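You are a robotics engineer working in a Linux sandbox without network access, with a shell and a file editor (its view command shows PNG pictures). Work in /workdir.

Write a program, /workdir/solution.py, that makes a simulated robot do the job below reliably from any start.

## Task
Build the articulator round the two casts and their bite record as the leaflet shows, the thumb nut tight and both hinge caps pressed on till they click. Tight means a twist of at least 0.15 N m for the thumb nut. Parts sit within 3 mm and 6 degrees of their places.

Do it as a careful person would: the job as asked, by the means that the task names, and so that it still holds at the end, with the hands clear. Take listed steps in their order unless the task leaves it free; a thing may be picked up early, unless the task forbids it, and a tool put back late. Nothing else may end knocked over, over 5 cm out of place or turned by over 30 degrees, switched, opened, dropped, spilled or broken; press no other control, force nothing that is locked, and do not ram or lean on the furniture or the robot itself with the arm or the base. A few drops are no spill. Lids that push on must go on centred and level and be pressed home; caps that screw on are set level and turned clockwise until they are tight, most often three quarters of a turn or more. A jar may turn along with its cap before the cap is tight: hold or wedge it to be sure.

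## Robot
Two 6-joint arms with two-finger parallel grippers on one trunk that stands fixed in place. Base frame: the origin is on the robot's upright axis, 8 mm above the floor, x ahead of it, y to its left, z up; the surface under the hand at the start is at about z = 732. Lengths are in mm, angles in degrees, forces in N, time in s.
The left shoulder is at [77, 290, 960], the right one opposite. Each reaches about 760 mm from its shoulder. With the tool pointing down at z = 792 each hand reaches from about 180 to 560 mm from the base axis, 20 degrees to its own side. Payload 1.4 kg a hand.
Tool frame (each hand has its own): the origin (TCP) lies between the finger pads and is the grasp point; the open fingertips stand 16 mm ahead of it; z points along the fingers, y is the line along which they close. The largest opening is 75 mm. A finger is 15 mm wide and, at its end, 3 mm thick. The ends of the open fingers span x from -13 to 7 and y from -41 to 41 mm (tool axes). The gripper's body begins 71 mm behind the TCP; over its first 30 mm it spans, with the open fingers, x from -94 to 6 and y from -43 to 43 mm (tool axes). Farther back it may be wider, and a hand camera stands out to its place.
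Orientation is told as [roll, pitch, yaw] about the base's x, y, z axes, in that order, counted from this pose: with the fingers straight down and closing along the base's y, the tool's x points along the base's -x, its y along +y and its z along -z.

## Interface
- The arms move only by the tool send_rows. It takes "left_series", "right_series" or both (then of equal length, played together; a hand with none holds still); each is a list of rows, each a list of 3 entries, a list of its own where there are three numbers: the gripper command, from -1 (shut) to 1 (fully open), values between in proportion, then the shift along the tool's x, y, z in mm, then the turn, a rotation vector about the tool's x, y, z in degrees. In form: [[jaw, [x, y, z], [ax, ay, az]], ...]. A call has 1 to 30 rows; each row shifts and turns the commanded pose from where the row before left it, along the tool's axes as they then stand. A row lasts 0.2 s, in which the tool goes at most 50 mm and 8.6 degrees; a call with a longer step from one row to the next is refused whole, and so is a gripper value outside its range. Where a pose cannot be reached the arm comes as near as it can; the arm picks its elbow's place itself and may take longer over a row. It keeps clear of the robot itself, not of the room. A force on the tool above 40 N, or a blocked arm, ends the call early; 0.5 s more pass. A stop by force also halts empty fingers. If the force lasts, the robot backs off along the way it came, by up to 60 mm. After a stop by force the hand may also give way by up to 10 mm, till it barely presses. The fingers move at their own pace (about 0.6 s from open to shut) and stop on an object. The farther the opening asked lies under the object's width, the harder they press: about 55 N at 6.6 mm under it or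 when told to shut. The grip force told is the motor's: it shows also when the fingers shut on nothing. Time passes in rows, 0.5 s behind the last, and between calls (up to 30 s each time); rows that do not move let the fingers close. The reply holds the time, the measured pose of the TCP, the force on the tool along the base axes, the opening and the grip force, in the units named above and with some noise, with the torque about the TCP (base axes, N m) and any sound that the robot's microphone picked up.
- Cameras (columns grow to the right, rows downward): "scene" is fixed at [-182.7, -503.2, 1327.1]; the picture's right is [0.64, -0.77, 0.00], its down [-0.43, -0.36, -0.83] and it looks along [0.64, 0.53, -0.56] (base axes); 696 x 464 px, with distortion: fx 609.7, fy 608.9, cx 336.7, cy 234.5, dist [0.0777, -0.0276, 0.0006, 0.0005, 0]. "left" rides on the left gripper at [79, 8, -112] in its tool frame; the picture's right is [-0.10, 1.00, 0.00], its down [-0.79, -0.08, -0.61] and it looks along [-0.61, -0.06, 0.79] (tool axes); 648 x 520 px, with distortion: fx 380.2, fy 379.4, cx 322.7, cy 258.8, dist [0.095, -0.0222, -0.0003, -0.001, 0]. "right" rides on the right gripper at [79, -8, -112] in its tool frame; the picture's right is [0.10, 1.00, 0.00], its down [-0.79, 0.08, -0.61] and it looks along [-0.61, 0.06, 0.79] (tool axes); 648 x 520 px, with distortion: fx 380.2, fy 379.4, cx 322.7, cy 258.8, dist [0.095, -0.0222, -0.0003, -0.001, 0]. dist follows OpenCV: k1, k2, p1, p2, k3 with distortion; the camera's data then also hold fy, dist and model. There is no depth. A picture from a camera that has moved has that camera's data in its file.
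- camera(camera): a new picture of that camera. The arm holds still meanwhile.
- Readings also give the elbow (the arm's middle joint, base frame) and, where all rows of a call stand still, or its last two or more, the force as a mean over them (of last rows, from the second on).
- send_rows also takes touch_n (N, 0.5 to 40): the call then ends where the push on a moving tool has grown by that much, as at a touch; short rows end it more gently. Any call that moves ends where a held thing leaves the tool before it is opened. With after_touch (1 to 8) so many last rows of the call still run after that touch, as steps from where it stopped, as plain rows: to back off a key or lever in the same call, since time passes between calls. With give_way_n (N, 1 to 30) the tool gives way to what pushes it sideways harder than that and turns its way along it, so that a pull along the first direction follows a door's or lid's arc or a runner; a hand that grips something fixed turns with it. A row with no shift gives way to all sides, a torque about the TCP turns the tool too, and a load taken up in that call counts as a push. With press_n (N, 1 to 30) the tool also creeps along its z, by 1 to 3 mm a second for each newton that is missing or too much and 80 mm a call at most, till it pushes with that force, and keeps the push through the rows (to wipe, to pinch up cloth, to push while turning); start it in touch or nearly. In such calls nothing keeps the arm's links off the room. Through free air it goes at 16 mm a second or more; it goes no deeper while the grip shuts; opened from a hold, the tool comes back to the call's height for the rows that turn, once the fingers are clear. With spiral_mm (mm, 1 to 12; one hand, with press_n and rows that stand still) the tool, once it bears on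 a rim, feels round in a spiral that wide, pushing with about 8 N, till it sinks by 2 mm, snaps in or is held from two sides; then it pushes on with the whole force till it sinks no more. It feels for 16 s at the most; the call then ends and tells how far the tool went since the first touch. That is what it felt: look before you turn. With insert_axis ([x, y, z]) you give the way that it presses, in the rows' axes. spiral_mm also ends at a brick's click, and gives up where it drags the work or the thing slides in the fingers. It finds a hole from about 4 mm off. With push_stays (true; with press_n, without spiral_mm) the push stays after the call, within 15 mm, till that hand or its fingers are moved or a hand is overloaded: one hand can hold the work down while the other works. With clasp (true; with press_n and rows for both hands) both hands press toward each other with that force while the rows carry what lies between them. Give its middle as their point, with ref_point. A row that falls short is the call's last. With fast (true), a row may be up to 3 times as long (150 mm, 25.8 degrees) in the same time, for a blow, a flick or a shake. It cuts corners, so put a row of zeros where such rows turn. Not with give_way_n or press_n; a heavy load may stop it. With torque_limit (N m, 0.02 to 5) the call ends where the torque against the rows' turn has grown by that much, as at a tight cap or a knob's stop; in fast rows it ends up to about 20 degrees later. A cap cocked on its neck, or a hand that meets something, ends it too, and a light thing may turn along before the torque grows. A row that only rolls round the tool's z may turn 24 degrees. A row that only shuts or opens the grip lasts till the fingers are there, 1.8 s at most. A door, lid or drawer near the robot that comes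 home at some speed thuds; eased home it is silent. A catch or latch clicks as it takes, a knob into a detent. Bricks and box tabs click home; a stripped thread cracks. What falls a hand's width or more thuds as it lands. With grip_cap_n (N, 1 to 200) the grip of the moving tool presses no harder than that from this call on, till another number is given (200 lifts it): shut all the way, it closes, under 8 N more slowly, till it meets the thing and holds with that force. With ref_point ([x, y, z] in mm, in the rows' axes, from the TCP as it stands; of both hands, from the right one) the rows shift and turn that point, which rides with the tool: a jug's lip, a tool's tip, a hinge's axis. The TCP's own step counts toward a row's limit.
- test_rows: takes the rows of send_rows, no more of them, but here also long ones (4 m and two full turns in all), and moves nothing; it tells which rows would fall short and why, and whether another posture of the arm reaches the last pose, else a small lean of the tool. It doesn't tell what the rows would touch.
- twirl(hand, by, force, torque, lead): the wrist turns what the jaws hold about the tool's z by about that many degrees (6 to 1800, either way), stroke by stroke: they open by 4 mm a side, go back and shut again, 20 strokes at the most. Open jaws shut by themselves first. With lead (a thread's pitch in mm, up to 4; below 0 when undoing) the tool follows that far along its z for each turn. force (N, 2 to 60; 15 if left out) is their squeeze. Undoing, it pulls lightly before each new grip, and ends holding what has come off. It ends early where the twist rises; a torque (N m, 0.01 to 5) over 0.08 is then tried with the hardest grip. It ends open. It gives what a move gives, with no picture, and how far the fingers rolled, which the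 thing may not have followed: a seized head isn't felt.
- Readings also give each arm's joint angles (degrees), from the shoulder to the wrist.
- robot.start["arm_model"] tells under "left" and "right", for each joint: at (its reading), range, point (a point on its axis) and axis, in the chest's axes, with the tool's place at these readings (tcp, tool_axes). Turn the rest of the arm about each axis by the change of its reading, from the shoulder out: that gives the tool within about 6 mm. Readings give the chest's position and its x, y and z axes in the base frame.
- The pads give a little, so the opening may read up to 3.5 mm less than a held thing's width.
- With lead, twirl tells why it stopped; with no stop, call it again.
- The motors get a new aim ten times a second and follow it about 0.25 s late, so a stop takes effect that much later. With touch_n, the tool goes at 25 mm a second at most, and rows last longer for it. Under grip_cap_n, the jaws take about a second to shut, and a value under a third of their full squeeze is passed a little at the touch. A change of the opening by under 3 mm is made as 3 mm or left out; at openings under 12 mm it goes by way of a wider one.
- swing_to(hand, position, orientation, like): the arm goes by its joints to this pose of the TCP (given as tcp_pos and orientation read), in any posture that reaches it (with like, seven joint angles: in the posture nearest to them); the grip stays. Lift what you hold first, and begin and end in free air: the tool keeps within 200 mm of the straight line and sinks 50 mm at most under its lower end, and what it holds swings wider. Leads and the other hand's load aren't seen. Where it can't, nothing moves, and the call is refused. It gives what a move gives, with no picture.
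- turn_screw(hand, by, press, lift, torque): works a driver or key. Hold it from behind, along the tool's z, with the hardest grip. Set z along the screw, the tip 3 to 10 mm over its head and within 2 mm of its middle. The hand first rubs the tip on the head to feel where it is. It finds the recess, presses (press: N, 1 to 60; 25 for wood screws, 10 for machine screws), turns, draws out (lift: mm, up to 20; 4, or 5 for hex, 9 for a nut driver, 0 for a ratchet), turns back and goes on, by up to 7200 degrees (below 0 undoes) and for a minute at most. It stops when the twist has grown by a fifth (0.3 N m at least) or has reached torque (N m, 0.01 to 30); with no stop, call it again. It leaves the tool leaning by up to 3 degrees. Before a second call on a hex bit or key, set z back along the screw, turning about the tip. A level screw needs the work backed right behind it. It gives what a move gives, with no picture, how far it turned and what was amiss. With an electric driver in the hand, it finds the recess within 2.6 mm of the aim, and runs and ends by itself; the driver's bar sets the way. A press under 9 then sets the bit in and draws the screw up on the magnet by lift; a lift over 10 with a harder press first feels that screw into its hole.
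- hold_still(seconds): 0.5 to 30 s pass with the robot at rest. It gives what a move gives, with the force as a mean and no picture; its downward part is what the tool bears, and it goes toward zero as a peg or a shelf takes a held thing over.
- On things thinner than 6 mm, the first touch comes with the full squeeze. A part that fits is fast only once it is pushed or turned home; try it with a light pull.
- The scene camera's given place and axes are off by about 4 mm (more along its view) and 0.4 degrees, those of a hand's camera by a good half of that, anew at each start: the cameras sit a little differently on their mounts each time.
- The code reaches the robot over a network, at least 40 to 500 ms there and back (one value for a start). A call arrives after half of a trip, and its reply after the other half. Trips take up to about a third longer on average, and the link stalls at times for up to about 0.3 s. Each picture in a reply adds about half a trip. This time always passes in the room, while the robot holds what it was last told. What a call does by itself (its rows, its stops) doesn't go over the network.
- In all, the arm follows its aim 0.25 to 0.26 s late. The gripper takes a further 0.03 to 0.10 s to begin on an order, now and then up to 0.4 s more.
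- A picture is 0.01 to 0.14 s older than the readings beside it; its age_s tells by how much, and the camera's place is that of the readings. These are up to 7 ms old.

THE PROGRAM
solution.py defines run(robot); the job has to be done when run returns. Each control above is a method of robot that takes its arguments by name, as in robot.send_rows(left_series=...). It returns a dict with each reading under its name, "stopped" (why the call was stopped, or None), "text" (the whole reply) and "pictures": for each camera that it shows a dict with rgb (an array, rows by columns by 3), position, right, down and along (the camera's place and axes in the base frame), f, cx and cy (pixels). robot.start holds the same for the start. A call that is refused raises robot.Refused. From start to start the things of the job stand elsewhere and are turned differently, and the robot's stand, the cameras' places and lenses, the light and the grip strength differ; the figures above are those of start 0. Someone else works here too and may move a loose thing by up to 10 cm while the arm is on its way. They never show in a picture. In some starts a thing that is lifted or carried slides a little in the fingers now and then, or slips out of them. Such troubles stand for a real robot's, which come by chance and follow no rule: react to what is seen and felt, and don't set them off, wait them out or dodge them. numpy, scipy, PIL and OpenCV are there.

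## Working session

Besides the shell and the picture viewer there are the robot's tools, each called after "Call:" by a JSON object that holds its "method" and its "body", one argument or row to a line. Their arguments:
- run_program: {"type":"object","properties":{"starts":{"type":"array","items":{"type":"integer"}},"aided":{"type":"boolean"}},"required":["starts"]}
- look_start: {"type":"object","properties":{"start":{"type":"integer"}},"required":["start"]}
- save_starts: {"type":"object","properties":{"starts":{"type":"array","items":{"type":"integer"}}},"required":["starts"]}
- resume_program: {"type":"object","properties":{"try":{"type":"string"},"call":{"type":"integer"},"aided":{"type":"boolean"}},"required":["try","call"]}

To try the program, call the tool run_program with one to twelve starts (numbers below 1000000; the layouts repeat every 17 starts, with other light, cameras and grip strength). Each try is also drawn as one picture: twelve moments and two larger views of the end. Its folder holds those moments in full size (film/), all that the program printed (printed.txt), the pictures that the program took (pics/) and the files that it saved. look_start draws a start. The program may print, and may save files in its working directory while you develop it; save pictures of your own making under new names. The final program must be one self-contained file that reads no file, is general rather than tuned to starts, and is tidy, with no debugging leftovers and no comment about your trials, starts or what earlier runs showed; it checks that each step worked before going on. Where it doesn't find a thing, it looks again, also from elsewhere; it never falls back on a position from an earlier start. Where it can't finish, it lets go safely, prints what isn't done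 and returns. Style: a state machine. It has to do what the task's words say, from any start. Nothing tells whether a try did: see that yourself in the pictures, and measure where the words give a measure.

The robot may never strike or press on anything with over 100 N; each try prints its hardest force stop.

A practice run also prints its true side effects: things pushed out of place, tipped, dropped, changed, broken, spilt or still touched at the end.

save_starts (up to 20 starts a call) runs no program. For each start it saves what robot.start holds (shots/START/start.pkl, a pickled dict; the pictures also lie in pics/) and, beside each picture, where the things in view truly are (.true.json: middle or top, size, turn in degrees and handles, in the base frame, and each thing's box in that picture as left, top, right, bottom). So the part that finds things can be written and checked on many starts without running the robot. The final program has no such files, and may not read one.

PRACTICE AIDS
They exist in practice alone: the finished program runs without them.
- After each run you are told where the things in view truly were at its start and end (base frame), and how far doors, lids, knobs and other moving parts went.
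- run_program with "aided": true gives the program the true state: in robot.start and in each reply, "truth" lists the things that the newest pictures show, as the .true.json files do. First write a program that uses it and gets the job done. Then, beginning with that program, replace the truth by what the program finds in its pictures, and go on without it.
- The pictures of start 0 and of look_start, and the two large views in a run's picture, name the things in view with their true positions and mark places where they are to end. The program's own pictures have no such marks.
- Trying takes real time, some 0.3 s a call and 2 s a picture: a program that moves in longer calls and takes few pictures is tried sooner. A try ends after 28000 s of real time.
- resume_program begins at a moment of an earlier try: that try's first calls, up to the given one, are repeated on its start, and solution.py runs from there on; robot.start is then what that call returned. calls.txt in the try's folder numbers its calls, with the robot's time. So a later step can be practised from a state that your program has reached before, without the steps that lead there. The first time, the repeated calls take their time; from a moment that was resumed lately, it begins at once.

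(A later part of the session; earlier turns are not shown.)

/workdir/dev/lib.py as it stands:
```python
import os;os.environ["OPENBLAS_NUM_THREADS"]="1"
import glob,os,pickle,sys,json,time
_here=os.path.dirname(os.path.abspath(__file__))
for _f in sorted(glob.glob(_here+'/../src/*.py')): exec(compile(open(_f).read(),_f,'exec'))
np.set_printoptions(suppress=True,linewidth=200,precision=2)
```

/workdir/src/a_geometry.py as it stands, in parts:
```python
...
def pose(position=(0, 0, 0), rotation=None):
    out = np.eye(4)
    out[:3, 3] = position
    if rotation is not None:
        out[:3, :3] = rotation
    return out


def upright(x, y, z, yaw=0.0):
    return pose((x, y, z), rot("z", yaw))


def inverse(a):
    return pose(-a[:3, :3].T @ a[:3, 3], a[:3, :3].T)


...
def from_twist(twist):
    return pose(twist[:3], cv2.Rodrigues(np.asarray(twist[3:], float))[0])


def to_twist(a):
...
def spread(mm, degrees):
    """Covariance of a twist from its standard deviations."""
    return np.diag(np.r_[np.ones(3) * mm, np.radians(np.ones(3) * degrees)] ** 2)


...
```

```bash
cd /workdir/dev; cat > fit_arm.py <<'E'
from tools import *
from scipy.optimize import least_squares
D=[d for d in pickle.load(open('framefits.pkl','rb')) if d['score']>.8]
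def fk(h,q): return pose(*base0.fk(h,q))
def levers(q):
    a=np.radians(np.cumsum(q[1:4]));l1=264*np.sin(a[0]);l2=245*np.sin(a[1])-60*np.cos(a[1]);l3=130*np.sin(a[2])
    return np.array([0,(1.3*l1+l2+l3*.6)/500,(l2+l3*.6)/250,l3/130,np.sin(np.radians(q[4]-90))*-np.cos(a[2]),0])
N=48
def model(d,x):
    dq=x[6:12]+x[12:18]*d['lev']+x[18:24]*np.sign(d['q']-d['qprev'])+x[36:42]*np.sin(np.radians(d['q']-Q0))+x[42:48]*(np.cos(np.radians(d['q']-Q0))-1)
    S=lambda t:from_twist(np.r_[t[:3],np.radians(t[3:])])
    T=fk(d['h'],d['q']+dq)
    if abs(x[30:36]).max()>1e-12 and SEP: T[:3,3]=fk(d['h'],d['q']+dq+x[30:36])[:3,3]
    return S(x[24:30])@T@d['c']@S(x[:6])
Q0=np.array([30,30,90,50,90,0])
for d in D: d['c']=inverse(fk(d['h'],d['q']))@d['tool'];d['lev']=levers(d['q'])
B=[1]*3+[.2]*3+[3]*6+[.4]*6+[.1]*6
for name,sig in(('base',B+[10]*3+[0]*21),('sep',B+[0]*6+[3]*6+[0]*12),('ecc',B+[0]*12+[2]*12)):
  print(name);SEP=name=='sep'
  for run in sorted(set(d['run'] for d in D)):
    DD=[d for d in D if d['run']==run]
    s=np.r_[sig,sig,[.3]*4];on=s>0
    def X(y):
        x=np.zeros(len(s));x[on]=y*s[on];return x
    def errs(x):
        return [to_twist(inverse(d['at'])@inverse(model(d,x[:N] if d['h']=='left' else x[N:2*N])@d['mount'])@d['F']@upright(*x[2*N:])) for d in DD]
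    W=[np.linalg.cholesky(np.linalg.inv(np.linalg.inv(d['H'])+spread(.5,.1))).T for d in DD]
    r=least_squares(lambda y:np.r_[np.concatenate([w@e for w,e in zip(W,errs(X(y)))]),y],np.zeros(on.sum()),loss='soft_l1',f_scale=2,max_nfev=12)
    x=X(r.x);e=np.array(errs(x));print(' ',run,'rms',e[:,:3].std(0),np.degrees(e[:,3:]).std(0),'cost %.0f'%r.cost)
    for y in(x[:N],x[N:2*N]): print('     ',y[:3],y[6:12],y[13:17],y[24:][on[24:N]])
E
python3 fit_arm.py | sed 's/  */ /g'
```

```text
base
 007_start0 rms [0.54 0.47 0.45] [0.14 0.16 0.13] cost 79
 [ 1.76 -0.37 -0.71] [-0.03 0.13 0.05 -2.41 0.21 -3.64] [ 0.17 -0.04 0.37 0.21] [-9.14 -1.32 1.77]
 [ 1.3 0.15 -0.19] [-0.81 0.37 0.12 -0.76 -0.28 -3.15] [ 0.27 0.05 0.21 -0.37] [-5.2 3.85 2.27]
 007_start1 rms [0.54 0.7 0.5 ] [0.12 0.13 0.12] cost 97
 [ 0.63 -0.04 -0.27] [-0.06 0.45 -0.68 -0.85 -0.5 4.61] [ 0.08 0. 0.13 -0.24] [-6.4 5.16 0.11]
 [ 0.97 0.51 -0.29] [ 0.11 1.06 -0.28 1.05 1.24 -5.16] [-0.04 0.05 0.21 -0.18] [3.69 3.55 3.75]
 007_start12 rms [0.8 0.59 1.19] [0.19 0.32 0.14] cost 114
 [ 1.11 0.52 -0.74] [ 0.44 0.95 -0.4 0.88 3.4 1.33] [-0.27 0.26 0.58 0.04] [ 2.78 -5.16 3.66]
 [ 1.36 -0.06 1.49] [ 0.32 -0.29 0.74 1.18 1.44 1.31] [ 0.47 -0.04 0.09 0.33] [ 6.67 -0.99 1.45]
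 007_start4 rms [1.18 0.91 1.29] [0.23 0.32 0.13] cost 177
 [ 1.06 0.03 -0.49] [-0.04 -0.14 -0.02 -2.76 -0.51 -0.94] [ 0.41 -0.03 0.56 -0.17] [-11.67 2.51 2.16]
 [1.78 0. 0.07] [-0.31 -0.25 -1.14 2.28 0.3 -1.1 ] [0.6 0.74 0.47 0.02] [5.61 3. 0.15]
sep
 007_start0 rms [0.55 0.52 0.44] [0.15 0.16 0.14] cost 98
 [ 1.49 -0.12 -2.93] [ 0.3 -1.19 -0.14 -1.52 0.37 -3.29] [ 1.17 -0.06 0.3 -0.23] [ 0.27 -0.02 1.02 -0.32 -0.73 0.59]
 [ 1.22 0.05 -0.72] [-0.49 0.02 0.02 -0.31 -0.26 -2.88] [ 0.4 -0.09 0.3 -0.33] [ 0.21 0.09 0.08 -0.24 -0.43 0.35]
 007_start1 rms [0.72 0.85 0.74] [0.14 0.14 0.13] cost 142
 [ 0.46 0.01 -1.13] [-0.2 -0.56 -0.68 -0.15 -0.47 4.54] [ 0.49 -0.04 -0.01 -0.58] [-0.06 0.47 0.35 0.88 -0.3 -0.03]
 [0.61 0.05 0.07] [ 0.37 0.93 0.37 0.63 1.18 -4.98] [-0.15 0.07 0.16 -0.01] [-0.22 -0.18 -0.74 -0.47 0.24 0.36]
 007_start12 rms [0.83 0.77 1.21] [0.2 0.32 0.13] cost 130
 [0.47 0.05 0.02] [0.53 0.52 0.52 0.45 3.34 1.41] [-0.22 0.14 0.44 0.31] [ 0.86 -0.5 -0.5 -0.57 1.07 0.03]
 [ 0.58 -0.08 0.47] [0.25 0.76 0.4 0.91 1.46 1.26] [-0.04 0.05 0.07 0.19] [-0.81 -0.1 -0.46 0.06 -0.87 -0.56]
 007_start4 rms [1.17 1.06 1.51] [0.26 0.35 0.14] cost 242
 [ 1.63 0.02 -2.64] [ 0.12 -2.04 0.2 -1.8 -0.49 -0.82] [ 1.75 -0.24 0.24 -0.82] [-0.11 -0.49 1.74 -0.26 -1.08 -0.11]
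 [ 1.27 -0.08 0.13] [-0.43 0.88 -0.29 1.21 0.31 -1.2 ] [-0.04 0.39 0.45 0.17] [-0.37 -0. -1.17 0.33 -0.68 -0.42]
ecc
 007_start0 rms [0.61 0.42 0.43] [0.18 0.17 0.11] cost 96
 [ 1.28 -0.44 -1.05] [ 0.71 -0.96 1.54 -2.39 0.18 -2.98] [-0.06 0.01 0.48 -0.05] [ 0.63 0.83 -0.08 -0.11 0.01 0.21 -2.19 1.07 -0.17 0.46 -0.39 -0.34]
 [1.32 0.2 0.04] [-0.08 0.36 -0.36 -0.12 -0.24 -2.46] [ 0.1 0.1 0.05 -0.1 ] [-0.29 0.35 -0.11 -0.55 -0.38 -0.01 -1.06 0.41 0.06 -0.2 -1.41 -0.11]
 007_start1 rms [0.55 0.69 0.49] [0.15 0.14 0.12] cost 113
 [1.14 0.07 0.24] [-0.15 -0.95 1.53 -1.22 -0.53 4.6 ] [-0.11 -0.09 0.15 -0.05] [ 0.42 0.26 -0.81 -0.83 -0.76 0.14 -0.47 0.76 -0.39 -0. 0.54 -0.29]
 [ 0.55 0.04 -0.73] [ 0.2 1.74 -2.77 2.6 1.29 -5.28] [0.24 0.28 0.03 0.02] [-0.28 0.49 1.09 0.12 -0.14 -0.15 0.41 -0. -0.29 2.02 -0.3 -0.2 ]
 007_start12 rms [0.76 0.57 1.16] [0.22 0.36 0.1 ] cost 106
 [ 0.74 0.56 -0.66] [ 0.95 1.27 -2.17 2.18 3.39 1.42] [ 0.19 0.15 0.16 -0.04] [-0.04 -0.2 0.41 -0.2 0.29 0.14 -0.48 -0.61 0.57 0.46 0.05 -0.04]
 [ 0.9 -0.19 0.59] [ 0.06 0.88 -0.57 1.81 1.44 1.13] [0.04 0.02 0.17 0. ] [-0.41 1.06 1. 0.33 -0.26 -0.2 1.54 1.19 0.13 -0.6 -2.88 -0.36]
 007_start4 rms [1.15 0.88 1.27] [0.26 0.33 0.13] cost 199
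 [ 1.52 -0.22 0.21] [ 0.4 -1.97 2.64 -2.89 -0.52 -0.78] [-0.15 0.01 0.79 -0.08] [ 1.08 1.17 -0.58 -0.58 -0.57 0.34 -1.3 0.26 0.31 -0.51 0.51 -0.05]
 [ 0.99 0.08 -0.6 ] [-0.39 1.36 -3.22 3.12 0.43 -1.17] [0.41 0.67 0.73 0.07] [-0.26 0.46 0.57 0.26 -0.07 0.04 0.9 0.96 0.27 2. -0.22 -0.32]
```

```bash
cd /workdir; ls; wc -l src/*.py dev/*.py
```

```text
dev
ex5
pics
runs
shots
solution.py
src
start0
   99 src/a_geometry.py
  107 src/b_shape.py
   28 src/c_parts.py
  182 src/d_view.py
   75 dev/base0.py
   30 dev/fit_arm.py
   28 dev/fit_finger.py
   29 dev/fit_frame.py
    5 dev/lib.py
   16 dev/mont.py
   87 dev/tools.py
  686 total
```

```bash
cd /workdir; cat src/a_geometry.py src/b_shape.py src/c_parts.py src/d_view.py
```

```text
import functools
import itertools

import cv2
import numpy as np
from scipy.spatial import ConvexHull
from scipy.spatial.transform import Rotation

# ---------------------------------------------------------------------------
# Poses are 4 x 4 matrices in mm; angles are in degrees, twists in mm and rad
# ---------------------------------------------------------------------------

UP = np.array([0.0, 0.0, 1.0])
DOWNWARD = np.diag([-1.0, 1.0, -1.0])


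def rot(axis, degrees):
    c, s = np.cos(np.radians(degrees)), np.sin(np.radians(degrees))
    if axis == "x":
        return np.array([[1, 0, 0], [0, c, -s], [0, s, c]])
    if axis == "y":
        return np.array([[c, 0, s], [0, 1, 0], [-s, 0, c]])
    return np.array([[c, -s, 0], [s, c, 0], [0, 0, 1]])


def pose(position=(0, 0, 0), rotation=None):
    out = np.eye(4)
    out[:3, 3] = position
    if rotation is not None:
        out[:3, :3] = rotation
    return out


def upright(x, y, z, yaw=0.0):
    return pose((x, y, z), rot("z", yaw))


def inverse(a):
    return pose(-a[:3, :3].T @ a[:3, 3], a[:3, :3].T)


def apply(a, points):
    return np.asarray(points, float) @ a[:3, :3].T + a[:3, 3]


def shifted(a, shift):
    return pose(a[:3, 3] + shift, a[:3, :3])


def from_twist(twist):
    return pose(twist[:3], cv2.Rodrigues(np.asarray(twist[3:], float))[0])


def to_twist(a):
    r = a[:3, :3]
    axis = np.array([r[2, 1] - r[1, 2], r[0, 2] - r[2, 0], r[1, 0] - r[0, 1]]) / 2
    sine, cosine = np.linalg.norm(axis), (np.trace(r) - 1) / 2
    if cosine < -0.9:
        return np.r_[a[:3, 3], Rotation.from_matrix(r).as_rotvec()]
    return np.concatenate([a[:3, 3], axis * (np.arctan2(sine, cosine) / max(sine, 1e-12))])


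def skew(v):
    return np.array([[0, -v[2], v[1]], [v[2], 0, -v[0]], [-v[1], v[0], 0]])


def adjoint(a):
    """Carries a twist from the frame a into the frame that a is given in."""
    out = np.zeros((6, 6))
    out[:3, :3] = out[3:, 3:] = a[:3, :3]
    out[:3, 3:] = skew(a[:3, 3]) @ a[:3, :3]
    return out


def spread(mm, degrees):
    """Covariance of a twist from its standard deviations."""
    return np.diag(np.r_[np.ones(3) * mm, np.radians(np.ones(3) * degrees)] ** 2)


def yaw_of(a):
    return np.degrees(np.arctan2(a[1, 0] - a[0, 1], a[0, 0] + a[1, 1]))


def tilt_of(a):
    return np.degrees(np.arccos(np.clip(a[2, 2], -1, 1)))


def wrap(degrees, period=360.0):
    return (degrees + period / 2) % period - period / 2


def norm(v):
    return np.linalg.norm(v, axis=-1)


def unit(v):
    return v / np.maximum(np.linalg.norm(v, axis=-1, keepdims=True), 1e-9)


# ---------------------------------------------------------------------------
# Shapes: unions of convex solids, with the edges that a camera can see
# ---------------------------------------------------------------------------

def rectangle(x0, x1, half_y, y=0.0):
    return np.array([[x0, y - half_y], [x1, y - half_y], [x1, y + half_y], [x0, y + half_y]], float)


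def circle(radius, x=0.0, y=0.0, n=32):
    angles = np.arange(n) * 2 * np.pi / n
    return np.c_[x + radius * np.cos(angles), y + radius * np.sin(angles)]


def mirrored(half):
    """An outline from its left half, given from the rear to the front."""
    return np.array(list(half) + [(x, -y) for x, y in reversed(half) if y], float)


def halfspaces(points):
    return np.unique(ConvexHull(points).equations.round(5), axis=0)


def hidden(solids, eye, points, slack=0.4):
    """Which points have one of the convex solids between them and the eye."""
    out = np.zeros(len(points), bool)
    rays = points - eye
    for planes in solids:
        start = planes[:, :3] @ eye + planes[:, 3] + slack
        rate = rays @ planes[:, :3].T
        rate[np.abs(rate) < 1e-9] = 1e-9
        t = -start / rate
        enter = np.where(rate < 0, t, 0).max(1)
        out |= enter < np.where(rate > 0, t, 1).min(1).clip(None, 1)
    return out


class Shape:
    def __init__(self, spacing=2.0):
        self.spacing = spacing
        self.solids, self.corners = [], []
        self.samples = np.zeros((0, 15))

    def edge(self, a, b, n1, n2, radius, crease, weight):
        """Samples of an edge between two faces, rounded off by the radius."""
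        length = norm(b - a)
        count = max(1, int(round((length - 2) / self.spacing)))
        margin = min(1.0 / length, 0.5)
        along = margin + (1 - 2 * margin) * (np.arange(count) + 0.5) / count
        core = a + along[:, None] * (b - a) - radius * (n1 + n2) / (1 + n1 @ n2)
        weight *= min(1.0, length / count / self.spacing)
        rest = np.r_[(b - a) / length, n1, n2, radius, crease * weight, weight]
        self.samples = np.vstack([self.samples, np.c_[core, np.tile(rest, (count, 1))]])

    def solid(self, points):
        self.solids.append(halfspaces(points))
        self.corners.append(np.asarray(points, float))
        return self

    def prism(self, outline, z0, z1, radius=0.0, top=1.0, side=1.0, foot=1.0, crease=0.3, at=np.eye(4)):
        """An upright prism; top, side and foot are the weights of those edges."""
        n, axes = len(outline), at[:3, :3]
        low, high = (apply(at, np.c_[outline, np.full(n, z)]) for z in (z0, z1))
        normals = np.cross(unit(np.roll(low, -1, 0) - low), axes[:, 2])
        for i in range(n):
            j = (i + 1) % n
            if top:
                self.edge(high[i], high[j], axes[:, 2], normals[i], radius, crease, top)
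            if foot:
                self.edge(low[i], low[j], -axes[:, 2], normals[i], radius, crease, foot)
            if side:
                sharp = normals[i - 1] @ normals[i] < 0.9
                self.edge(low[i], high[i], normals[i - 1], normals[i], radius * sharp, crease * sharp, side)
        return self.solid(np.vstack([low, high]))

    def hole(self, outline, z, radius=0.0, weight=0.5):
        rim = np.c_[outline, np.full(len(outline), z)]
        for a, b in zip(rim, np.roll(rim, -1, 0)):
            self.edge(a, b, UP, np.cross(UP, unit(b - a)), radius, 1.0, weight)
        return self

    def contour(self, points, outward, toward, weight=1.0):
        """A line that is an outline for any eye lying roughly in the direction toward."""
            side = unit(np.cross(b - a, toward))
            side *= np.sign(side @ outward)
            front = unit(np.cross(side, b - a))
            self.edge(a, b, unit(front + 0.1 * side), unit(0.1 * side - front), 0.0, 0.0, weight)
        return self

    def seen_from(self, eye):
        """Points, outward directions and weights of the edges seen from the eye."""
        s = self.samples
        to_eye = unit(eye - s[:, :3])
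        facing1, facing2 = (s[:, 6:9] * to_eye).sum(1), (s[:, 9:12] * to_eye).sum(1)
        contour = facing1 * facing2 < 0
        weight = np.where(contour, s[:, 14], s[:, 13] * (np.minimum(facing1, facing2) > 0.2))
        keep = weight > 0
        s, to_eye, contour, weight = s[keep], to_eye[keep], contour[keep], weight[keep]
        middle = unit(s[:, 6:9] + s[:, 9:12])
        across = unit(np.cross(s[:, 3:6], to_eye))
        across *= np.where((across * middle).sum(1) < 0, -1, 1)[:, None]
        points = s[:, :3] + s[:, 12:13] * np.where(contour[:, None], across, middle)
        lifted = points + (0.3 + 0.5 * s[:, 12:13]) * middle + 1.5 * to_eye
        keep = ~hidden(self.solids, eye, lifted, 0.05)
        return points[keep], s[keep, 3:6], across[keep], weight[keep], contour[keep]


# ---------------------------------------------------------------------------
# The gripper
# ---------------------------------------------------------------------------

FINGER_OUTER = np.array([(4.80, 2.80, 14.30), (4.96, 7.53, -12.72), (5.20, 23.14, -50.60)])
FINGER_INNER = np.array([(4.20, 0.03, 14.46), (-6.33, 0.0, 14.52), (-19.90, 0.08, -0.82), (-47.0, 1.96, -30.60)])
FINGER_SECTIONS = ((15, -6.5, 0, 2.8), (-13, -31, 0.5, 7.5), (-55, -70, 2, 25), (-70, -85, 2, 25))


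def finger_outlines(gap):
    shape = Shape(1.5)
    for side in (1, -1):
        outer, inner = ((line + [0, gap / 2, 0]) * [1, side, 1] for line in (FINGER_OUTER, FINGER_INNER))
        toward = unit(np.array([79, -side * gap / 2, -100.0]))
        tip = np.array([outer[0] + [0, 0.6 * side, 0.58], inner[0] + [0, -0.6 * side, 0.58]])
        shape.contour(outer, [0, side, 0], toward).contour(tip, UP, toward, 3).contour(inner, [0, -side, 0], toward)
    return shape


@functools.lru_cache(maxsize=None)
def gripper_shape(gap):
    shape = Shape()
    for side in (1, -1):
        for pair in zip(FINGER_SECTIONS, FINGER_SECTIONS[1:]):
            shape.solid([(x, side * (gap / 2 + y), z) for z, back, *ys in pair for x in (5, back) for y in ys])
    return shape.solid(list(itertools.product((-94, 6), (-50, 50), (-100, -67))))


# ---------------------------------------------------------------------------
# Pictures, and fitting a shape's edges to them
# ---------------------------------------------------------------------------

class View:
    """One picture. All points are in the camera's own axes."""

    def __init__(self, picture):
        self.rgb = np.ascontiguousarray(picture["rgb"])
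        self.height, self.width = self.rgb.shape[:2]
        self.focal = np.array([picture["f"], picture.get("fy", picture["f"])])
        self.centre = np.array([picture["cx"], picture["cy"]])
        self.dist = np.array(picture.get("dist", np.zeros(5)), float)
        axes = np.column_stack([picture[k] for k in ("right", "down", "along")])
        self.told = pose(picture["position"], Rotation.from_matrix(axes).as_matrix())
        self.image = cv2.GaussianBlur(self.rgb.astype(np.float32), (0, 0), 0.6)

    def edge_maps(self):
        """How clearly an edge runs through each pixel, for eight directions."""
        smooth = cv2.GaussianBlur(self.image, (0, 0), 0.8)
        dx, dy = (cv2.Sobel(smooth, cv2.CV_32F, *d) / (16 + 0.08 * smooth.mean(2, keepdims=True))
                  for d in ((1, 0), (0, 1)))
        xx, xy, yy = (dx * dx).sum(2), (dx * dy).sum(2), (dy * dy).sum(2)
        maps = []
        for angle in np.arange(8) * np.pi / 8:
            aligned = np.clip(((xx - yy) * np.cos(2 * angle) + 2 * xy * np.sin(2 * angle)) / (xx + yy + 3), 0, 1)
            aligned = cv2.blur(cv2.dilate((aligned ** 3).astype(np.float32), np.ones((3, 3))), (3, 3))
            maps.append(cv2.copyMakeBorder(aligned, *[SEARCH_PAD] * 4, cv2.BORDER_CONSTANT, value=0.2))
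        return maps

    def project(self, points):
        x, y = (points[..., i] / np.maximum(points[..., 2], 1.0) for i in (0, 1))
        k1, k2, p1, p2 = self.dist[:4]
        r2 = np.minimum(x * x + y * y, 2.0)
        gain = 1 + k1 * r2 + k2 * r2 * r2
        return np.stack([x * gain + 2 * p1 * x * y + p2 * (r2 + 2 * x * x),
                         y * gain + p1 * (r2 + 2 * y * y) + 2 * p2 * x * y], -1) * self.focal + self.centre

    def rays(self, pixels):
        flat = ((np.asarray(pixels, float) - self.centre) / self.focal).reshape(-1, 1, 2)
        flat = cv2.undistortPoints(flat, np.eye(3), self.dist).reshape(-1, 2)
        return unit(np.c_[flat, np.ones(len(flat))])

    def inside(self, pixels, margin=4):
        return ((pixels > margin) & (pixels < np.array([self.width, self.height]) - 1 - margin)).all(-1)

    def sample(self, pixels, image=None):
        image = self.image if image is None else image
        return cv2.remap(image, pixels.astype(np.float32), None, cv2.INTER_LINEAR, borderMode=cv2.BORDER_REPLICATE)


class Outline:
    """The edges of a shape as they should show in a view, and the steps of colour found across them."""

    def __init__(self, view, shape, at, screens=(), reach=6):
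        points, tangents, outward, weight, contour = shape.seen_from(inverse(at)[:3, 3])
        placed = apply(at, points)
        self.whole = weight[contour].sum()
        keep = view.inside(view.project(placed)) & (placed[:, 2] > 20)
        beside = placed + 0.008 * placed[:, 2:] * (outward @ at[:3, :3].T)
        keep &= ~hidden(screens, np.zeros(3), placed) & ~hidden(screens, np.zeros(3), beside)
        self.view, self.points, self.weight, self.contour = view, points[keep], weight[keep], contour[keep]
        self.pixels = view.project(placed[keep])
        along = view.project(apply(at, self.points + 0.5 * tangents[keep])) - self.pixels
        self.normals = unit(along)[:, ::-1] * [1, -1]
        out = view.project(apply(at, self.points + 0.5 * outward[keep])) - self.pixels
        self.normals *= np.where((self.normals * out).sum(1) < 0, -1, 1)[:, None]
        self.length = norm(along) * 2 * shape.spacing
        if reach and len(self.points) > 8:
            self.find_steps(unit(along), reach)

    def find_steps(self, along, reach):
        offsets = np.arange(-reach - 2, reach + 2.01, 0.5)
        line = self.pixels[:, None] + offsets[:, None] * self.normals[:, None]
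        profile = sum(self.view.sample(line + k * along[:, None]) for k in (-1.5, 0, 1.5)) / 3
        step = norm(profile[:, 4:] - profile[:, :-4])
        before, here, after = step[:, :-2], step[:, 1:-1], step[:, 2:]
        peak = (here >= before) & (here > after)
        where = offsets[3:-3] + 0.25 * (after - before) / np.maximum(2 * here - before - after, 1e-6)
        contrast = here / (5.0 + 0.02 * profile[:, 3:-3].mean(2))
        strength = np.where(peak, np.clip(contrast - 0.8, 0, None), 0)
        best = np.argsort(-strength, 1)[:, :4]
        self.strength = np.take_along_axis(strength, best, 1)
        self.steps = np.where(self.strength > 0, np.take_along_axis(where, best, 1), 99.0)

    def misses(self, at, scale):
        """For each sample the distance in pixels to its likeliest step, and how clear that step is."""
        moved = ((self.view.project(apply(at, self.points)) - self.pixels) * self.normals).sum(1)
        miss = self.steps - moved[:, None]
        best = np.argmax(np.sqrt(self.strength) / (1 + (miss / (1.0 + scale)) ** 2) ** 2, 1)[:, None]
        strength = np.take_along_axis(self.strength, best, 1)[:, 0]
        return np.take_along_axis(miss, best, 1)[:, 0], strength ** 2 / (strength ** 2 + 1.0)

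    def slopes(self, at):
        """Pixels that each sample moves along its normal per unit twist of the shape."""
        placed = apply(at, self.points)
        here = self.view.project(placed)
        slope = np.stack([((self.view.project(placed + 0.1 * at[:3, i]) - here) * self.normals).sum(1) / 0.1
                          for i in range(3)], 1)
        return np.c_[slope, np.cross(self.points, slope)]


class Fit:
    """A shape's pose in a view, from a guess and that guess's covariance (a twist in the shape's axes)."""

    def __init__(self, view, shape, guess, doubt, screens=(), reach=6):
        self.at, self.score, self.seen, self.information = guess, 0.0, 0.0, np.zeros((6, 6))
        self.pull = np.zeros(6)
        prior = np.linalg.inv(doubt)
        scale = reach / 2
        while True:
            self.outline = outline = Outline(view, shape, self.at, screens, max(3, round(2 * scale)))
            if len(outline.points) <= 8:
                self.score = self.seen = 0.0
                return
            slopes = outline.slopes(self.at)
            last = scale < 0.8
            for _ in range(5):
                miss, clear = outline.misses(self.at, scale)
                weight = outline.weight * clear * np.minimum(outline.length, 6) / EDGE_VARIANCE
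                weight = weight / (1 + (miss / (1.5 * scale)) ** 2) ** 2
                self.information, pull = slopes.T @ (weight[:, None] * slopes), slopes.T @ (weight * miss)
                trust = min(1.0, 1.0 / scale ** 2)
                step = np.linalg.solve(trust * self.information + prior,
                                       trust * pull - prior @ to_twist(inverse(guess) @ self.at))
                self.at = self.at @ from_twist(step)
                self.pull = pull - self.information @ step
                scale = max(0.7, scale * 0.85)
            if last:
                break
        miss, clear = outline.misses(self.at, scale)
        share = outline.weight * outline.contour
        self.seen = share.sum() / outline.whole
        self.score = (share * clear * (np.abs(miss) < 1.3)).sum() / max(share.sum(), 1e-6)


EDGE_VARIANCE = 4.0


def screens_of(shape, at):
    """A shape's solids in the axes that its pose is given in."""
    back = inverse(at)
    return [planes @ back for planes in shape.solids]


def search(view, shape, guesses, screens=(), reach=24, colour=None, keep=1):
    """Slides each guess over the picture; gives the best (score, pose) by edges and by colour."""
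    maps, pad, found = view.edge_maps, SEARCH_PAD, []
    if colour is not None:
        colour = cv2.copyMakeBorder(colour, pad, pad, pad, pad, cv2.BORDER_CONSTANT, value=0.3)
    shifts = np.arange(-reach, reach + 1, 2)
    penalty = 0.05 * (shifts[:, None] ** 2 + shifts ** 2) / reach ** 2

    def window(image, pixel):
        x, y = pixel
        return image[y - reach:y + reach + 1:2, x - reach:x + reach + 1:2]

    for guess in guesses:
        outline = Outline(view, shape, guess, screens, None)
        chosen = np.flatnonzero(outline.contour)
        if len(chosen) < 10:
            continue
        chosen = chosen[::max(1, len(chosen) // 90)]
        pixels, normals, weight = outline.pixels[chosen] + pad, outline.normals[chosen], outline.weight[chosen]
        bins = np.round(np.arctan2(normals[:, 1], normals[:, 0]) / np.pi * len(maps)).astype(int) % len(maps)
        score = sum(w * window(maps[b], p) for w, b, p in zip(weight, bins, np.round(pixels).astype(int)))
        if colour is not None:
            inner, outer = (np.round(pixels + k * normals).astype(int) for k in (-3, 3))
            score = 0.5 * score + sum(w * (0.5 * window(colour, a) - 0.25 * window(colour, b))
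                                      for w, a, b in zip(weight, inner, outer))
        score = score / weight.sum() - penalty
        row, column = np.unravel_index(np.argmax(score), score.shape)
        middle = pixels.mean(0) - pad
        before, after = view.rays([middle, middle + [shifts[column], shifts[row]]])
        found.append((float(score[row, column]), from_twist(np.r_[0, 0, 0, np.cross(before, after)]) @ guess))
    return sorted(found, key=lambda item: -item[0])[:keep]


SEARCH_PAD = 100
```

```bash
cd /workdir; cat dev/lib.py dev/base0.py dev/tools.py dev/mont.py
```

```text
import os;os.environ["OPENBLAS_NUM_THREADS"]="1"
import glob,os,pickle,sys,json,time
_here=os.path.dirname(os.path.abspath(__file__))
for _f in sorted(glob.glob(_here+'/../src/*.py')): exec(compile(open(_f).read(),_f,'exec'))
np.set_printoptions(suppress=True,linewidth=200,precision=2)
import numpy as np, cv2, pickle, time
from scipy.spatial.transform import Rotation as Rot
R0=np.diag([-1.,1.,-1.])
def rpy2R(o): return Rot.from_euler('xyz',o,degrees=True).as_matrix()@R0
def R2rpy(R): return Rot.from_matrix(R@R0).as_euler('xyz',degrees=True)
class X:
    def __init__(s,robot):
        s.r=robot; s.last=robot.start; s.jaw={'left':1,'right':1}; s.log=[('start',robot.start,None)]
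        s.cmd={h:s.pose(h) for h in ('left','right')}
    def pose(s,h): return np.array(s.last[h+'_tcp_pos']),rpy2R(s.last[h+'_orientation'])
    def rec(s,tag,rep):
        s.log.append((tag,rep,dict(s.cmd)))
        if 'left_tcp_pos' in rep: s.last=rep
        return rep
    def rows(s,h,p,R,step=40,astep=8):
        p0,Ra=s.cmd[h]; rv=Rot.from_matrix(Ra.T@R).as_rotvec()
        n=int(max(1,np.ceil(np.linalg.norm(p-p0)/step),np.ceil(np.degrees(np.linalg.norm(rv))/astep)))
        out=[]
        for i in range(n):
            Ri=Ra@Rot.from_rotvec(rv*i/n).as_matrix()
            out.append([s.jaw[h],(Ri.T@(p-p0)/n).tolist(),np.degrees(rv/n).tolist()])
        return out
    def go(s,h,p,o,tag='',step=40,still=2,**k):
        p=np.array(p,float); R=rpy2R(o) if np.ndim(o)==1 else o
        rows=s.rows(h,p,R,step)+[[s.jaw[h],[0,0,0],[0,0,0]]]*still
        s.cmd[h]=(p,R)
        for i in range(0,len(rows),30):
            rep=s.rec(tag,s.r.send_rows(**{h+'_series':rows[i:i+30]},**k))
        extra={k:v for k,v in rep.items() if not k.startswith(('left_','right_','chest','left joints','right joints')) and k not in('text','truth','pictures','stopped','clock')}
        print(tag,h,'want',np.round(p,1),np.round(R2rpy(R),1),'d',np.round(rep[h+'_tcp_pos']-p,1),np.round(rep[h+'_orientation']-R2rpy(R),1),rep[h+'_ft_force'],rep[h+'_finger_gap'],rep['stopped'],rep['clock'],extra or '')
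        return rep
    def cam(s,c,tag=''): return s.rec(tag,s.r.camera(camera=c))
    def save(s): pickle.dump(s.log,open('log.pkl','wb'))
def Rx(a):c,s=np.cos(np.radians(a)),np.sin(np.radians(a));return np.array([[1,0,0],[0,c,-s],[0,s,c]])
def Ry(a):c,s=np.cos(np.radians(a)),np.sin(np.radians(a));return np.array([[c,0,s],[0,1,0],[-s,0,c]])
def Rz(a):c,s=np.cos(np.radians(a)),np.sin(np.radians(a));return np.array([[c,-s,0],[s,c,0],[0,0,1]])
SG={'left':1,'right':-1}
def fk(h,q):
    sg=SG[h]
    R=Rz(-sg*q[0]); p=np.array([60,300*sg,960.])+R@[20,0,0]
    R=R@Ry(q[1]); p=p+R@[0,0,264]
    R=R@Ry(q[2]); p=p+R@[-60,0,245]
    R=R@Ry(q[3]); p=p+R@[0,0,74]
    R=R@Rx(-sg*(q[4]-90))@Rz(-sg*q[5]); p=p+R@[44,0,166.3]
    return p,R
LO=np.array([-140,-20,24,-84,8,-112]);HI=np.array([160,112,150,84,172,112])
def ik(h,p,R):
    sg=SG[h];W=p-R@[44,0,166.3]-[60,300*sg,960]
    ph=np.degrees(np.arctan2(W[1],W[0]));M=Rz(ph).T@R
    a=np.degrees(np.arcsin(-M[1,2]));s=np.arctan2(M[0,2],M[2,2])%(2*np.pi);b=np.degrees(np.arctan2(M[1,0],M[1,1]))
    r=np.hypot(W[0],W[1])-20-74*np.sin(s);z=W[2]-74*np.cos(s);L=np.hypot(245,60)
    c=(r*r+z*z-264**2-L*L)/(2*264*L)
    if abs(c)>1: return None
    e=np.arccos(c);q2=np.degrees(np.arctan2(r,z)-np.arctan2(L*np.sin(e),264+L*c));q3=np.degrees(e+np.arctan2(60,245))
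    q=np.array([-sg*ph,q2,q3,np.degrees(s)-q2-q3,90-sg*a,-sg*b])
    return q if (q>LO).all() and (q<HI).all() else None
def jgo(s,h,p,o,tag='',still=1,**k):
    p=np.array(p,float); R=rpy2R(o) if np.ndim(o)==1 else o
    q1=ik(h,p,R)
    if q1 is None or (p+R@[79,0,-112])[0]<195:
        print('skip',tag,p.round(),R2rpy(R).round()); return None
    q0=ik(h,*s.cmd[h])
    if q0 is None: q0=np.delete(s.last[h+'_joint angles'],2)
    for n in range(1,80):
        P=[s.cmd[h]]+[fk(h,q0+(q1-q0)*i/n) for i in range(1,n+1)]
        rows=[[s.jaw[h],(A.T@(b-a)).tolist(),Rot.from_matrix(A.T@B).as_rotvec(degrees=True).tolist()] for (a,A),(b,B) in zip(P,P[1:])]
        if all(np.linalg.norm(r[1])<45 and np.linalg.norm(r[2])<8.4 for r in rows): break
    rows+=[[s.jaw[h],[0,0,0],[0,0,0]]]*still
    s.cmd[h]=(p,R)
    for i in range(0,len(rows),30):
        rep=s.rec(tag,s.r.send_rows(**{h+'_series':rows[i:i+30]},**k))
        if 'reach' in rep['text'] or rep['stopped']:
            print(tag,rep['stopped'],[v for k,v in rep.items() if 'reach' in k]); s.cmd[h]=s.pose(h); return rep
    return rep
X.jgo=jgo
from lib import *
import base0
def draw(view,items,sc=2,crop=None,g=0.7,label=''):
    """items: list of (shape, at, screens)"""
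    im=(255*(view.rgb[...,::-1]/255.)**g).astype(np.uint8)
    outs=[(Outline(view,s,a,scr,3),a) for s,a,scr in items]
    if crop:
        px=outs[0][0].pixels if len(outs[0][0].pixels) else np.array([[320,240]])
        c=(px.min(0)+px.max(0))/2;x0=int(np.clip(c[0]-crop[0]/2,0,view.width-crop[0]));y0=int(np.clip(c[1]-crop[1]/2,0,view.height-crop[1]))
        im=im[y0:y0+crop[1],x0:x0+crop[0]]
    else: x0=y0=0
    im=cv2.resize(im,None,fx=sc,fy=sc,interpolation=cv2.INTER_CUBIC if sc>=1 else cv2.INTER_AREA)
    for o,a in outs:
        if len(o.points)<=8: continue
        miss,clear=o.misses(a,0.7)
        for p,m,c in zip(o.pixels,miss,clear):
            q=((p-[x0,y0]+0.5)*sc-0.5)
            cv2.circle(im,(int(q[0]*16),int(q[1]*16)),14 if sc>1.5 else 6,(0,255,0) if abs(m)<0.8 and c>0.3 else (0,0,255),-1,cv2.LINE_AA,4)
    im=np.ascontiguousarray(im[::-1,::-1])
    cv2.putText(im,label,(3,14),0,0.45,(0,255,255),1)
    return im
def mont(ims,cols,out='/tmp/m.png'):
    ims=list(ims)
    while len(ims)%cols: ims.append(ims[0]*0)
    cv2.imwrite(out,np.vstack([np.hstack(ims[i:i+cols]) for i in range(0,len(ims),cols)]))
def shots(run,tags=None):
    L=pickle.load(open(f'/workdir/runs/{run}/log.pkl','rb'));out=[];last=None;prev={}
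    for i,(t,r,c) in enumerate(L):
        if 'left_tcp_pos' in r:
            for h in('left','right'):
                if last is not None and np.abs(np.subtract(r[h+'_joint angles'],last[h+'_joint angles'])).max()>1: prev[h]=np.delete(last[h+'_joint angles'],2)
            last=r
        for h,p in r['pictures'].items():
            if h!='scene' and (tags is None or t in tags):
                v=View(p);v.h=h;v.i=i;v.tag=t;v.run=run;v.gap=last[h+'_finger_gap']
                v.tool=pose(last[h+'_tcp_pos'],base0.rpy2R(last[h+'_orientation']));v.q=np.delete(last[h+'_joint angles'],2);v.qprev=prev.get(h,v.q)
                out.append(v)
    return out
from scipy.spatial import cKDTree
MOUNT0={'left':from_twist([79.29,7.14,-111.49,-0.4973,-0.54676,1.60152]),'right':from_twist([78.29,-6.96,-111.98,-0.53443,-0.48377,1.41511])}
def shape_ba(build,P,sig,obs,iters=(6,5,4,3,2,1.5,1,1,.7,.7,.7,.7),quiet=False,bias_sig=1e-3):
    """P dict of params, sig dict of prior sigmas (0/absent = fixed). obs: list of dict(views=[(view,arg,screens)],at,guess,doubt)"""
    P=dict(P);P0=dict(P);names=[k for k in P if sig.get(k,sig.get('*',0))>0];n=len(names)+1;bias=0
    for scale in iters:
        cache={}
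        def shapes(arg):
            if arg not in cache: cache[arg]=[build(P,arg)]+[build({**P,k:P[k]+1e-6},arg) for k in names]
            return cache[arg]
        S=np.diag([1/sig.get(k,sig.get('*'))**2 for k in names]+[1/bias_sig**2]);g=S@np.array([P0[k]-P[k] for k in names]+[-bias]);back=[];allm=[]
        for o in obs:
            H=np.zeros((6+n,6+n));b=np.zeros(6+n);pr=np.linalg.inv(o['doubt']);H[:6,:6]=pr;b[:6]=-pr@to_twist(inverse(o['guess'])@o['at'])
            for v,arg,scr in o['views']:
                ss=shapes(arg);ol=Outline(v,ss[0],o['at'],scr,max(3,round(2*scale)))
                if len(ol.points)<=8: continue
                eye=inverse(o['at'])[:3,3];p0=ss[0].seen_from(eye)[0]
                J=ol.slopes(o['at']);cols=[]
                for s in ss[1:]:
                    p=s.seen_from(eye)[0];d,i=cKDTree(p).query(ol.points)
                    cols.append(np.where(d<1e-4,((p[i]-ol.points)*J[:,:3]).sum(1)/1e-6,0))
                J=np.c_[J,np.array(cols+[ol.contour*1.]).T]
                miss,clear=ol.misses(o['at'],scale);miss=miss-bias*ol.contour
                w=ol.weight*clear*np.minimum(ol.length,6)/EDGE_VARIANCE/(1+(miss/(1.5*scale))**2)**2*min(1,1/scale**2)
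                H+=J.T@(w[:,None]*J);b+=J.T@(w*miss);allm+=list(miss[(clear>.3)&ol.contour])
            Hi=np.linalg.inv(H[:6,:6]);S+=H[6:,6:]-H[6:,:6]@Hi@H[:6,6:];g+=b[6:]-H[6:,:6]@Hi@b[:6];back.append((Hi,H[:6,6:],b[:6]))
        d=np.linalg.solve(S,g);bias+=d[-1]
        for k,x in zip(names,d): P[k]+=x
        for o,(Hi,B,b) in zip(obs,back): o['at']=o['at']@from_twist(Hi@(b-B@d))
    sd=np.sqrt(np.diag(np.linalg.inv(S)));allm=np.abs(allm)
    if not quiet: print(', '.join('%s=%.2f(%.2f)'%(k,P[k],s) for k,s in zip(names,sd)),'bias %.2f(%.2f) | med miss %.2f inl %.2f n %d'%(bias,sd[-1],np.median(allm),(allm<1).mean(),len(obs)))
    return P
def fit_mount(views,h):
    at=inverse(MOUNT0[h]);A=adjoint(MOUNT0[h]);C=A@spread(2.3,0.25)@A.T
    for v in views:
        if v.h==h and v.gap>30:
            f=Fit(v,finger_outlines(v.gap),at,C,(),20);at=f.at;C=np.linalg.inv(np.linalg.inv(C)+f.information)
    return inverse(at)
def prep(run,tags=None,mrun=None):
    V=shots(run,tags);F=shots(mrun or run,['fing']);M={h:fit_mount(F,h) for h in MOUNT0}
    for v in V:
        v.mount=M[v.h];v.scr=screens_of(gripper_shape(round(v.gap)),inverse(v.mount));v.cam=v.tool@v.mount
    return V
def truth(run):
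    T={}
    for t,r,c in pickle.load(open(f'/workdir/runs/{run}/log.pkl','rb'))[:30]:
        for x in r.get('truth',[]):
            if 'yaw' in x and not any(x['centre']==y['centre'] for y in T.get(x['name'],[])): T.setdefault(x['name'],[]).append(x)
    return T
import sys,cv2,numpy as np,glob,os
# usage: mont.py out cols scale [flip] [crop=x0,y0,x1,y1] files...
out=sys.argv[1];cols=int(sys.argv[2]);sc=float(sys.argv[3]);a=sys.argv[4:]
flip='flip' in a;crop=[x for x in a if x.startswith('crop=')];fs=[x for x in a if x!='flip' and not x.startswith('crop=')]
ims=[]
for f in fs:
    im=cv2.imread(f)
    if crop:
        x0,y0,x1,y1=map(int,crop[0][5:].split(','));im=im[y0:y1,x0:x1]
    if flip: im=im[::-1,::-1]
    if os.environ.get('G'): im=(255*(im/255.)**float(os.environ['G'])).astype(np.uint8)
    im=cv2.resize(im,None,fx=sc,fy=sc,interpolation=cv2.INTER_CUBIC if sc>1 else cv2.INTER_AREA)
    if ims and im.shape!=ims[0].shape: im=cv2.resize(im,ims[0].shape[1::-1])
    cv2.putText(im,os.path.basename(f)[:-4],(3,14),0,0.5,(0,255,255),1);ims.append(im)
while len(ims)%cols: ims.append(ims[0]*0)
cv2.imwrite(out,np.vstack([np.hstack(ims[i:i+cols]) for i in range(0,len(ims),cols)]))
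```

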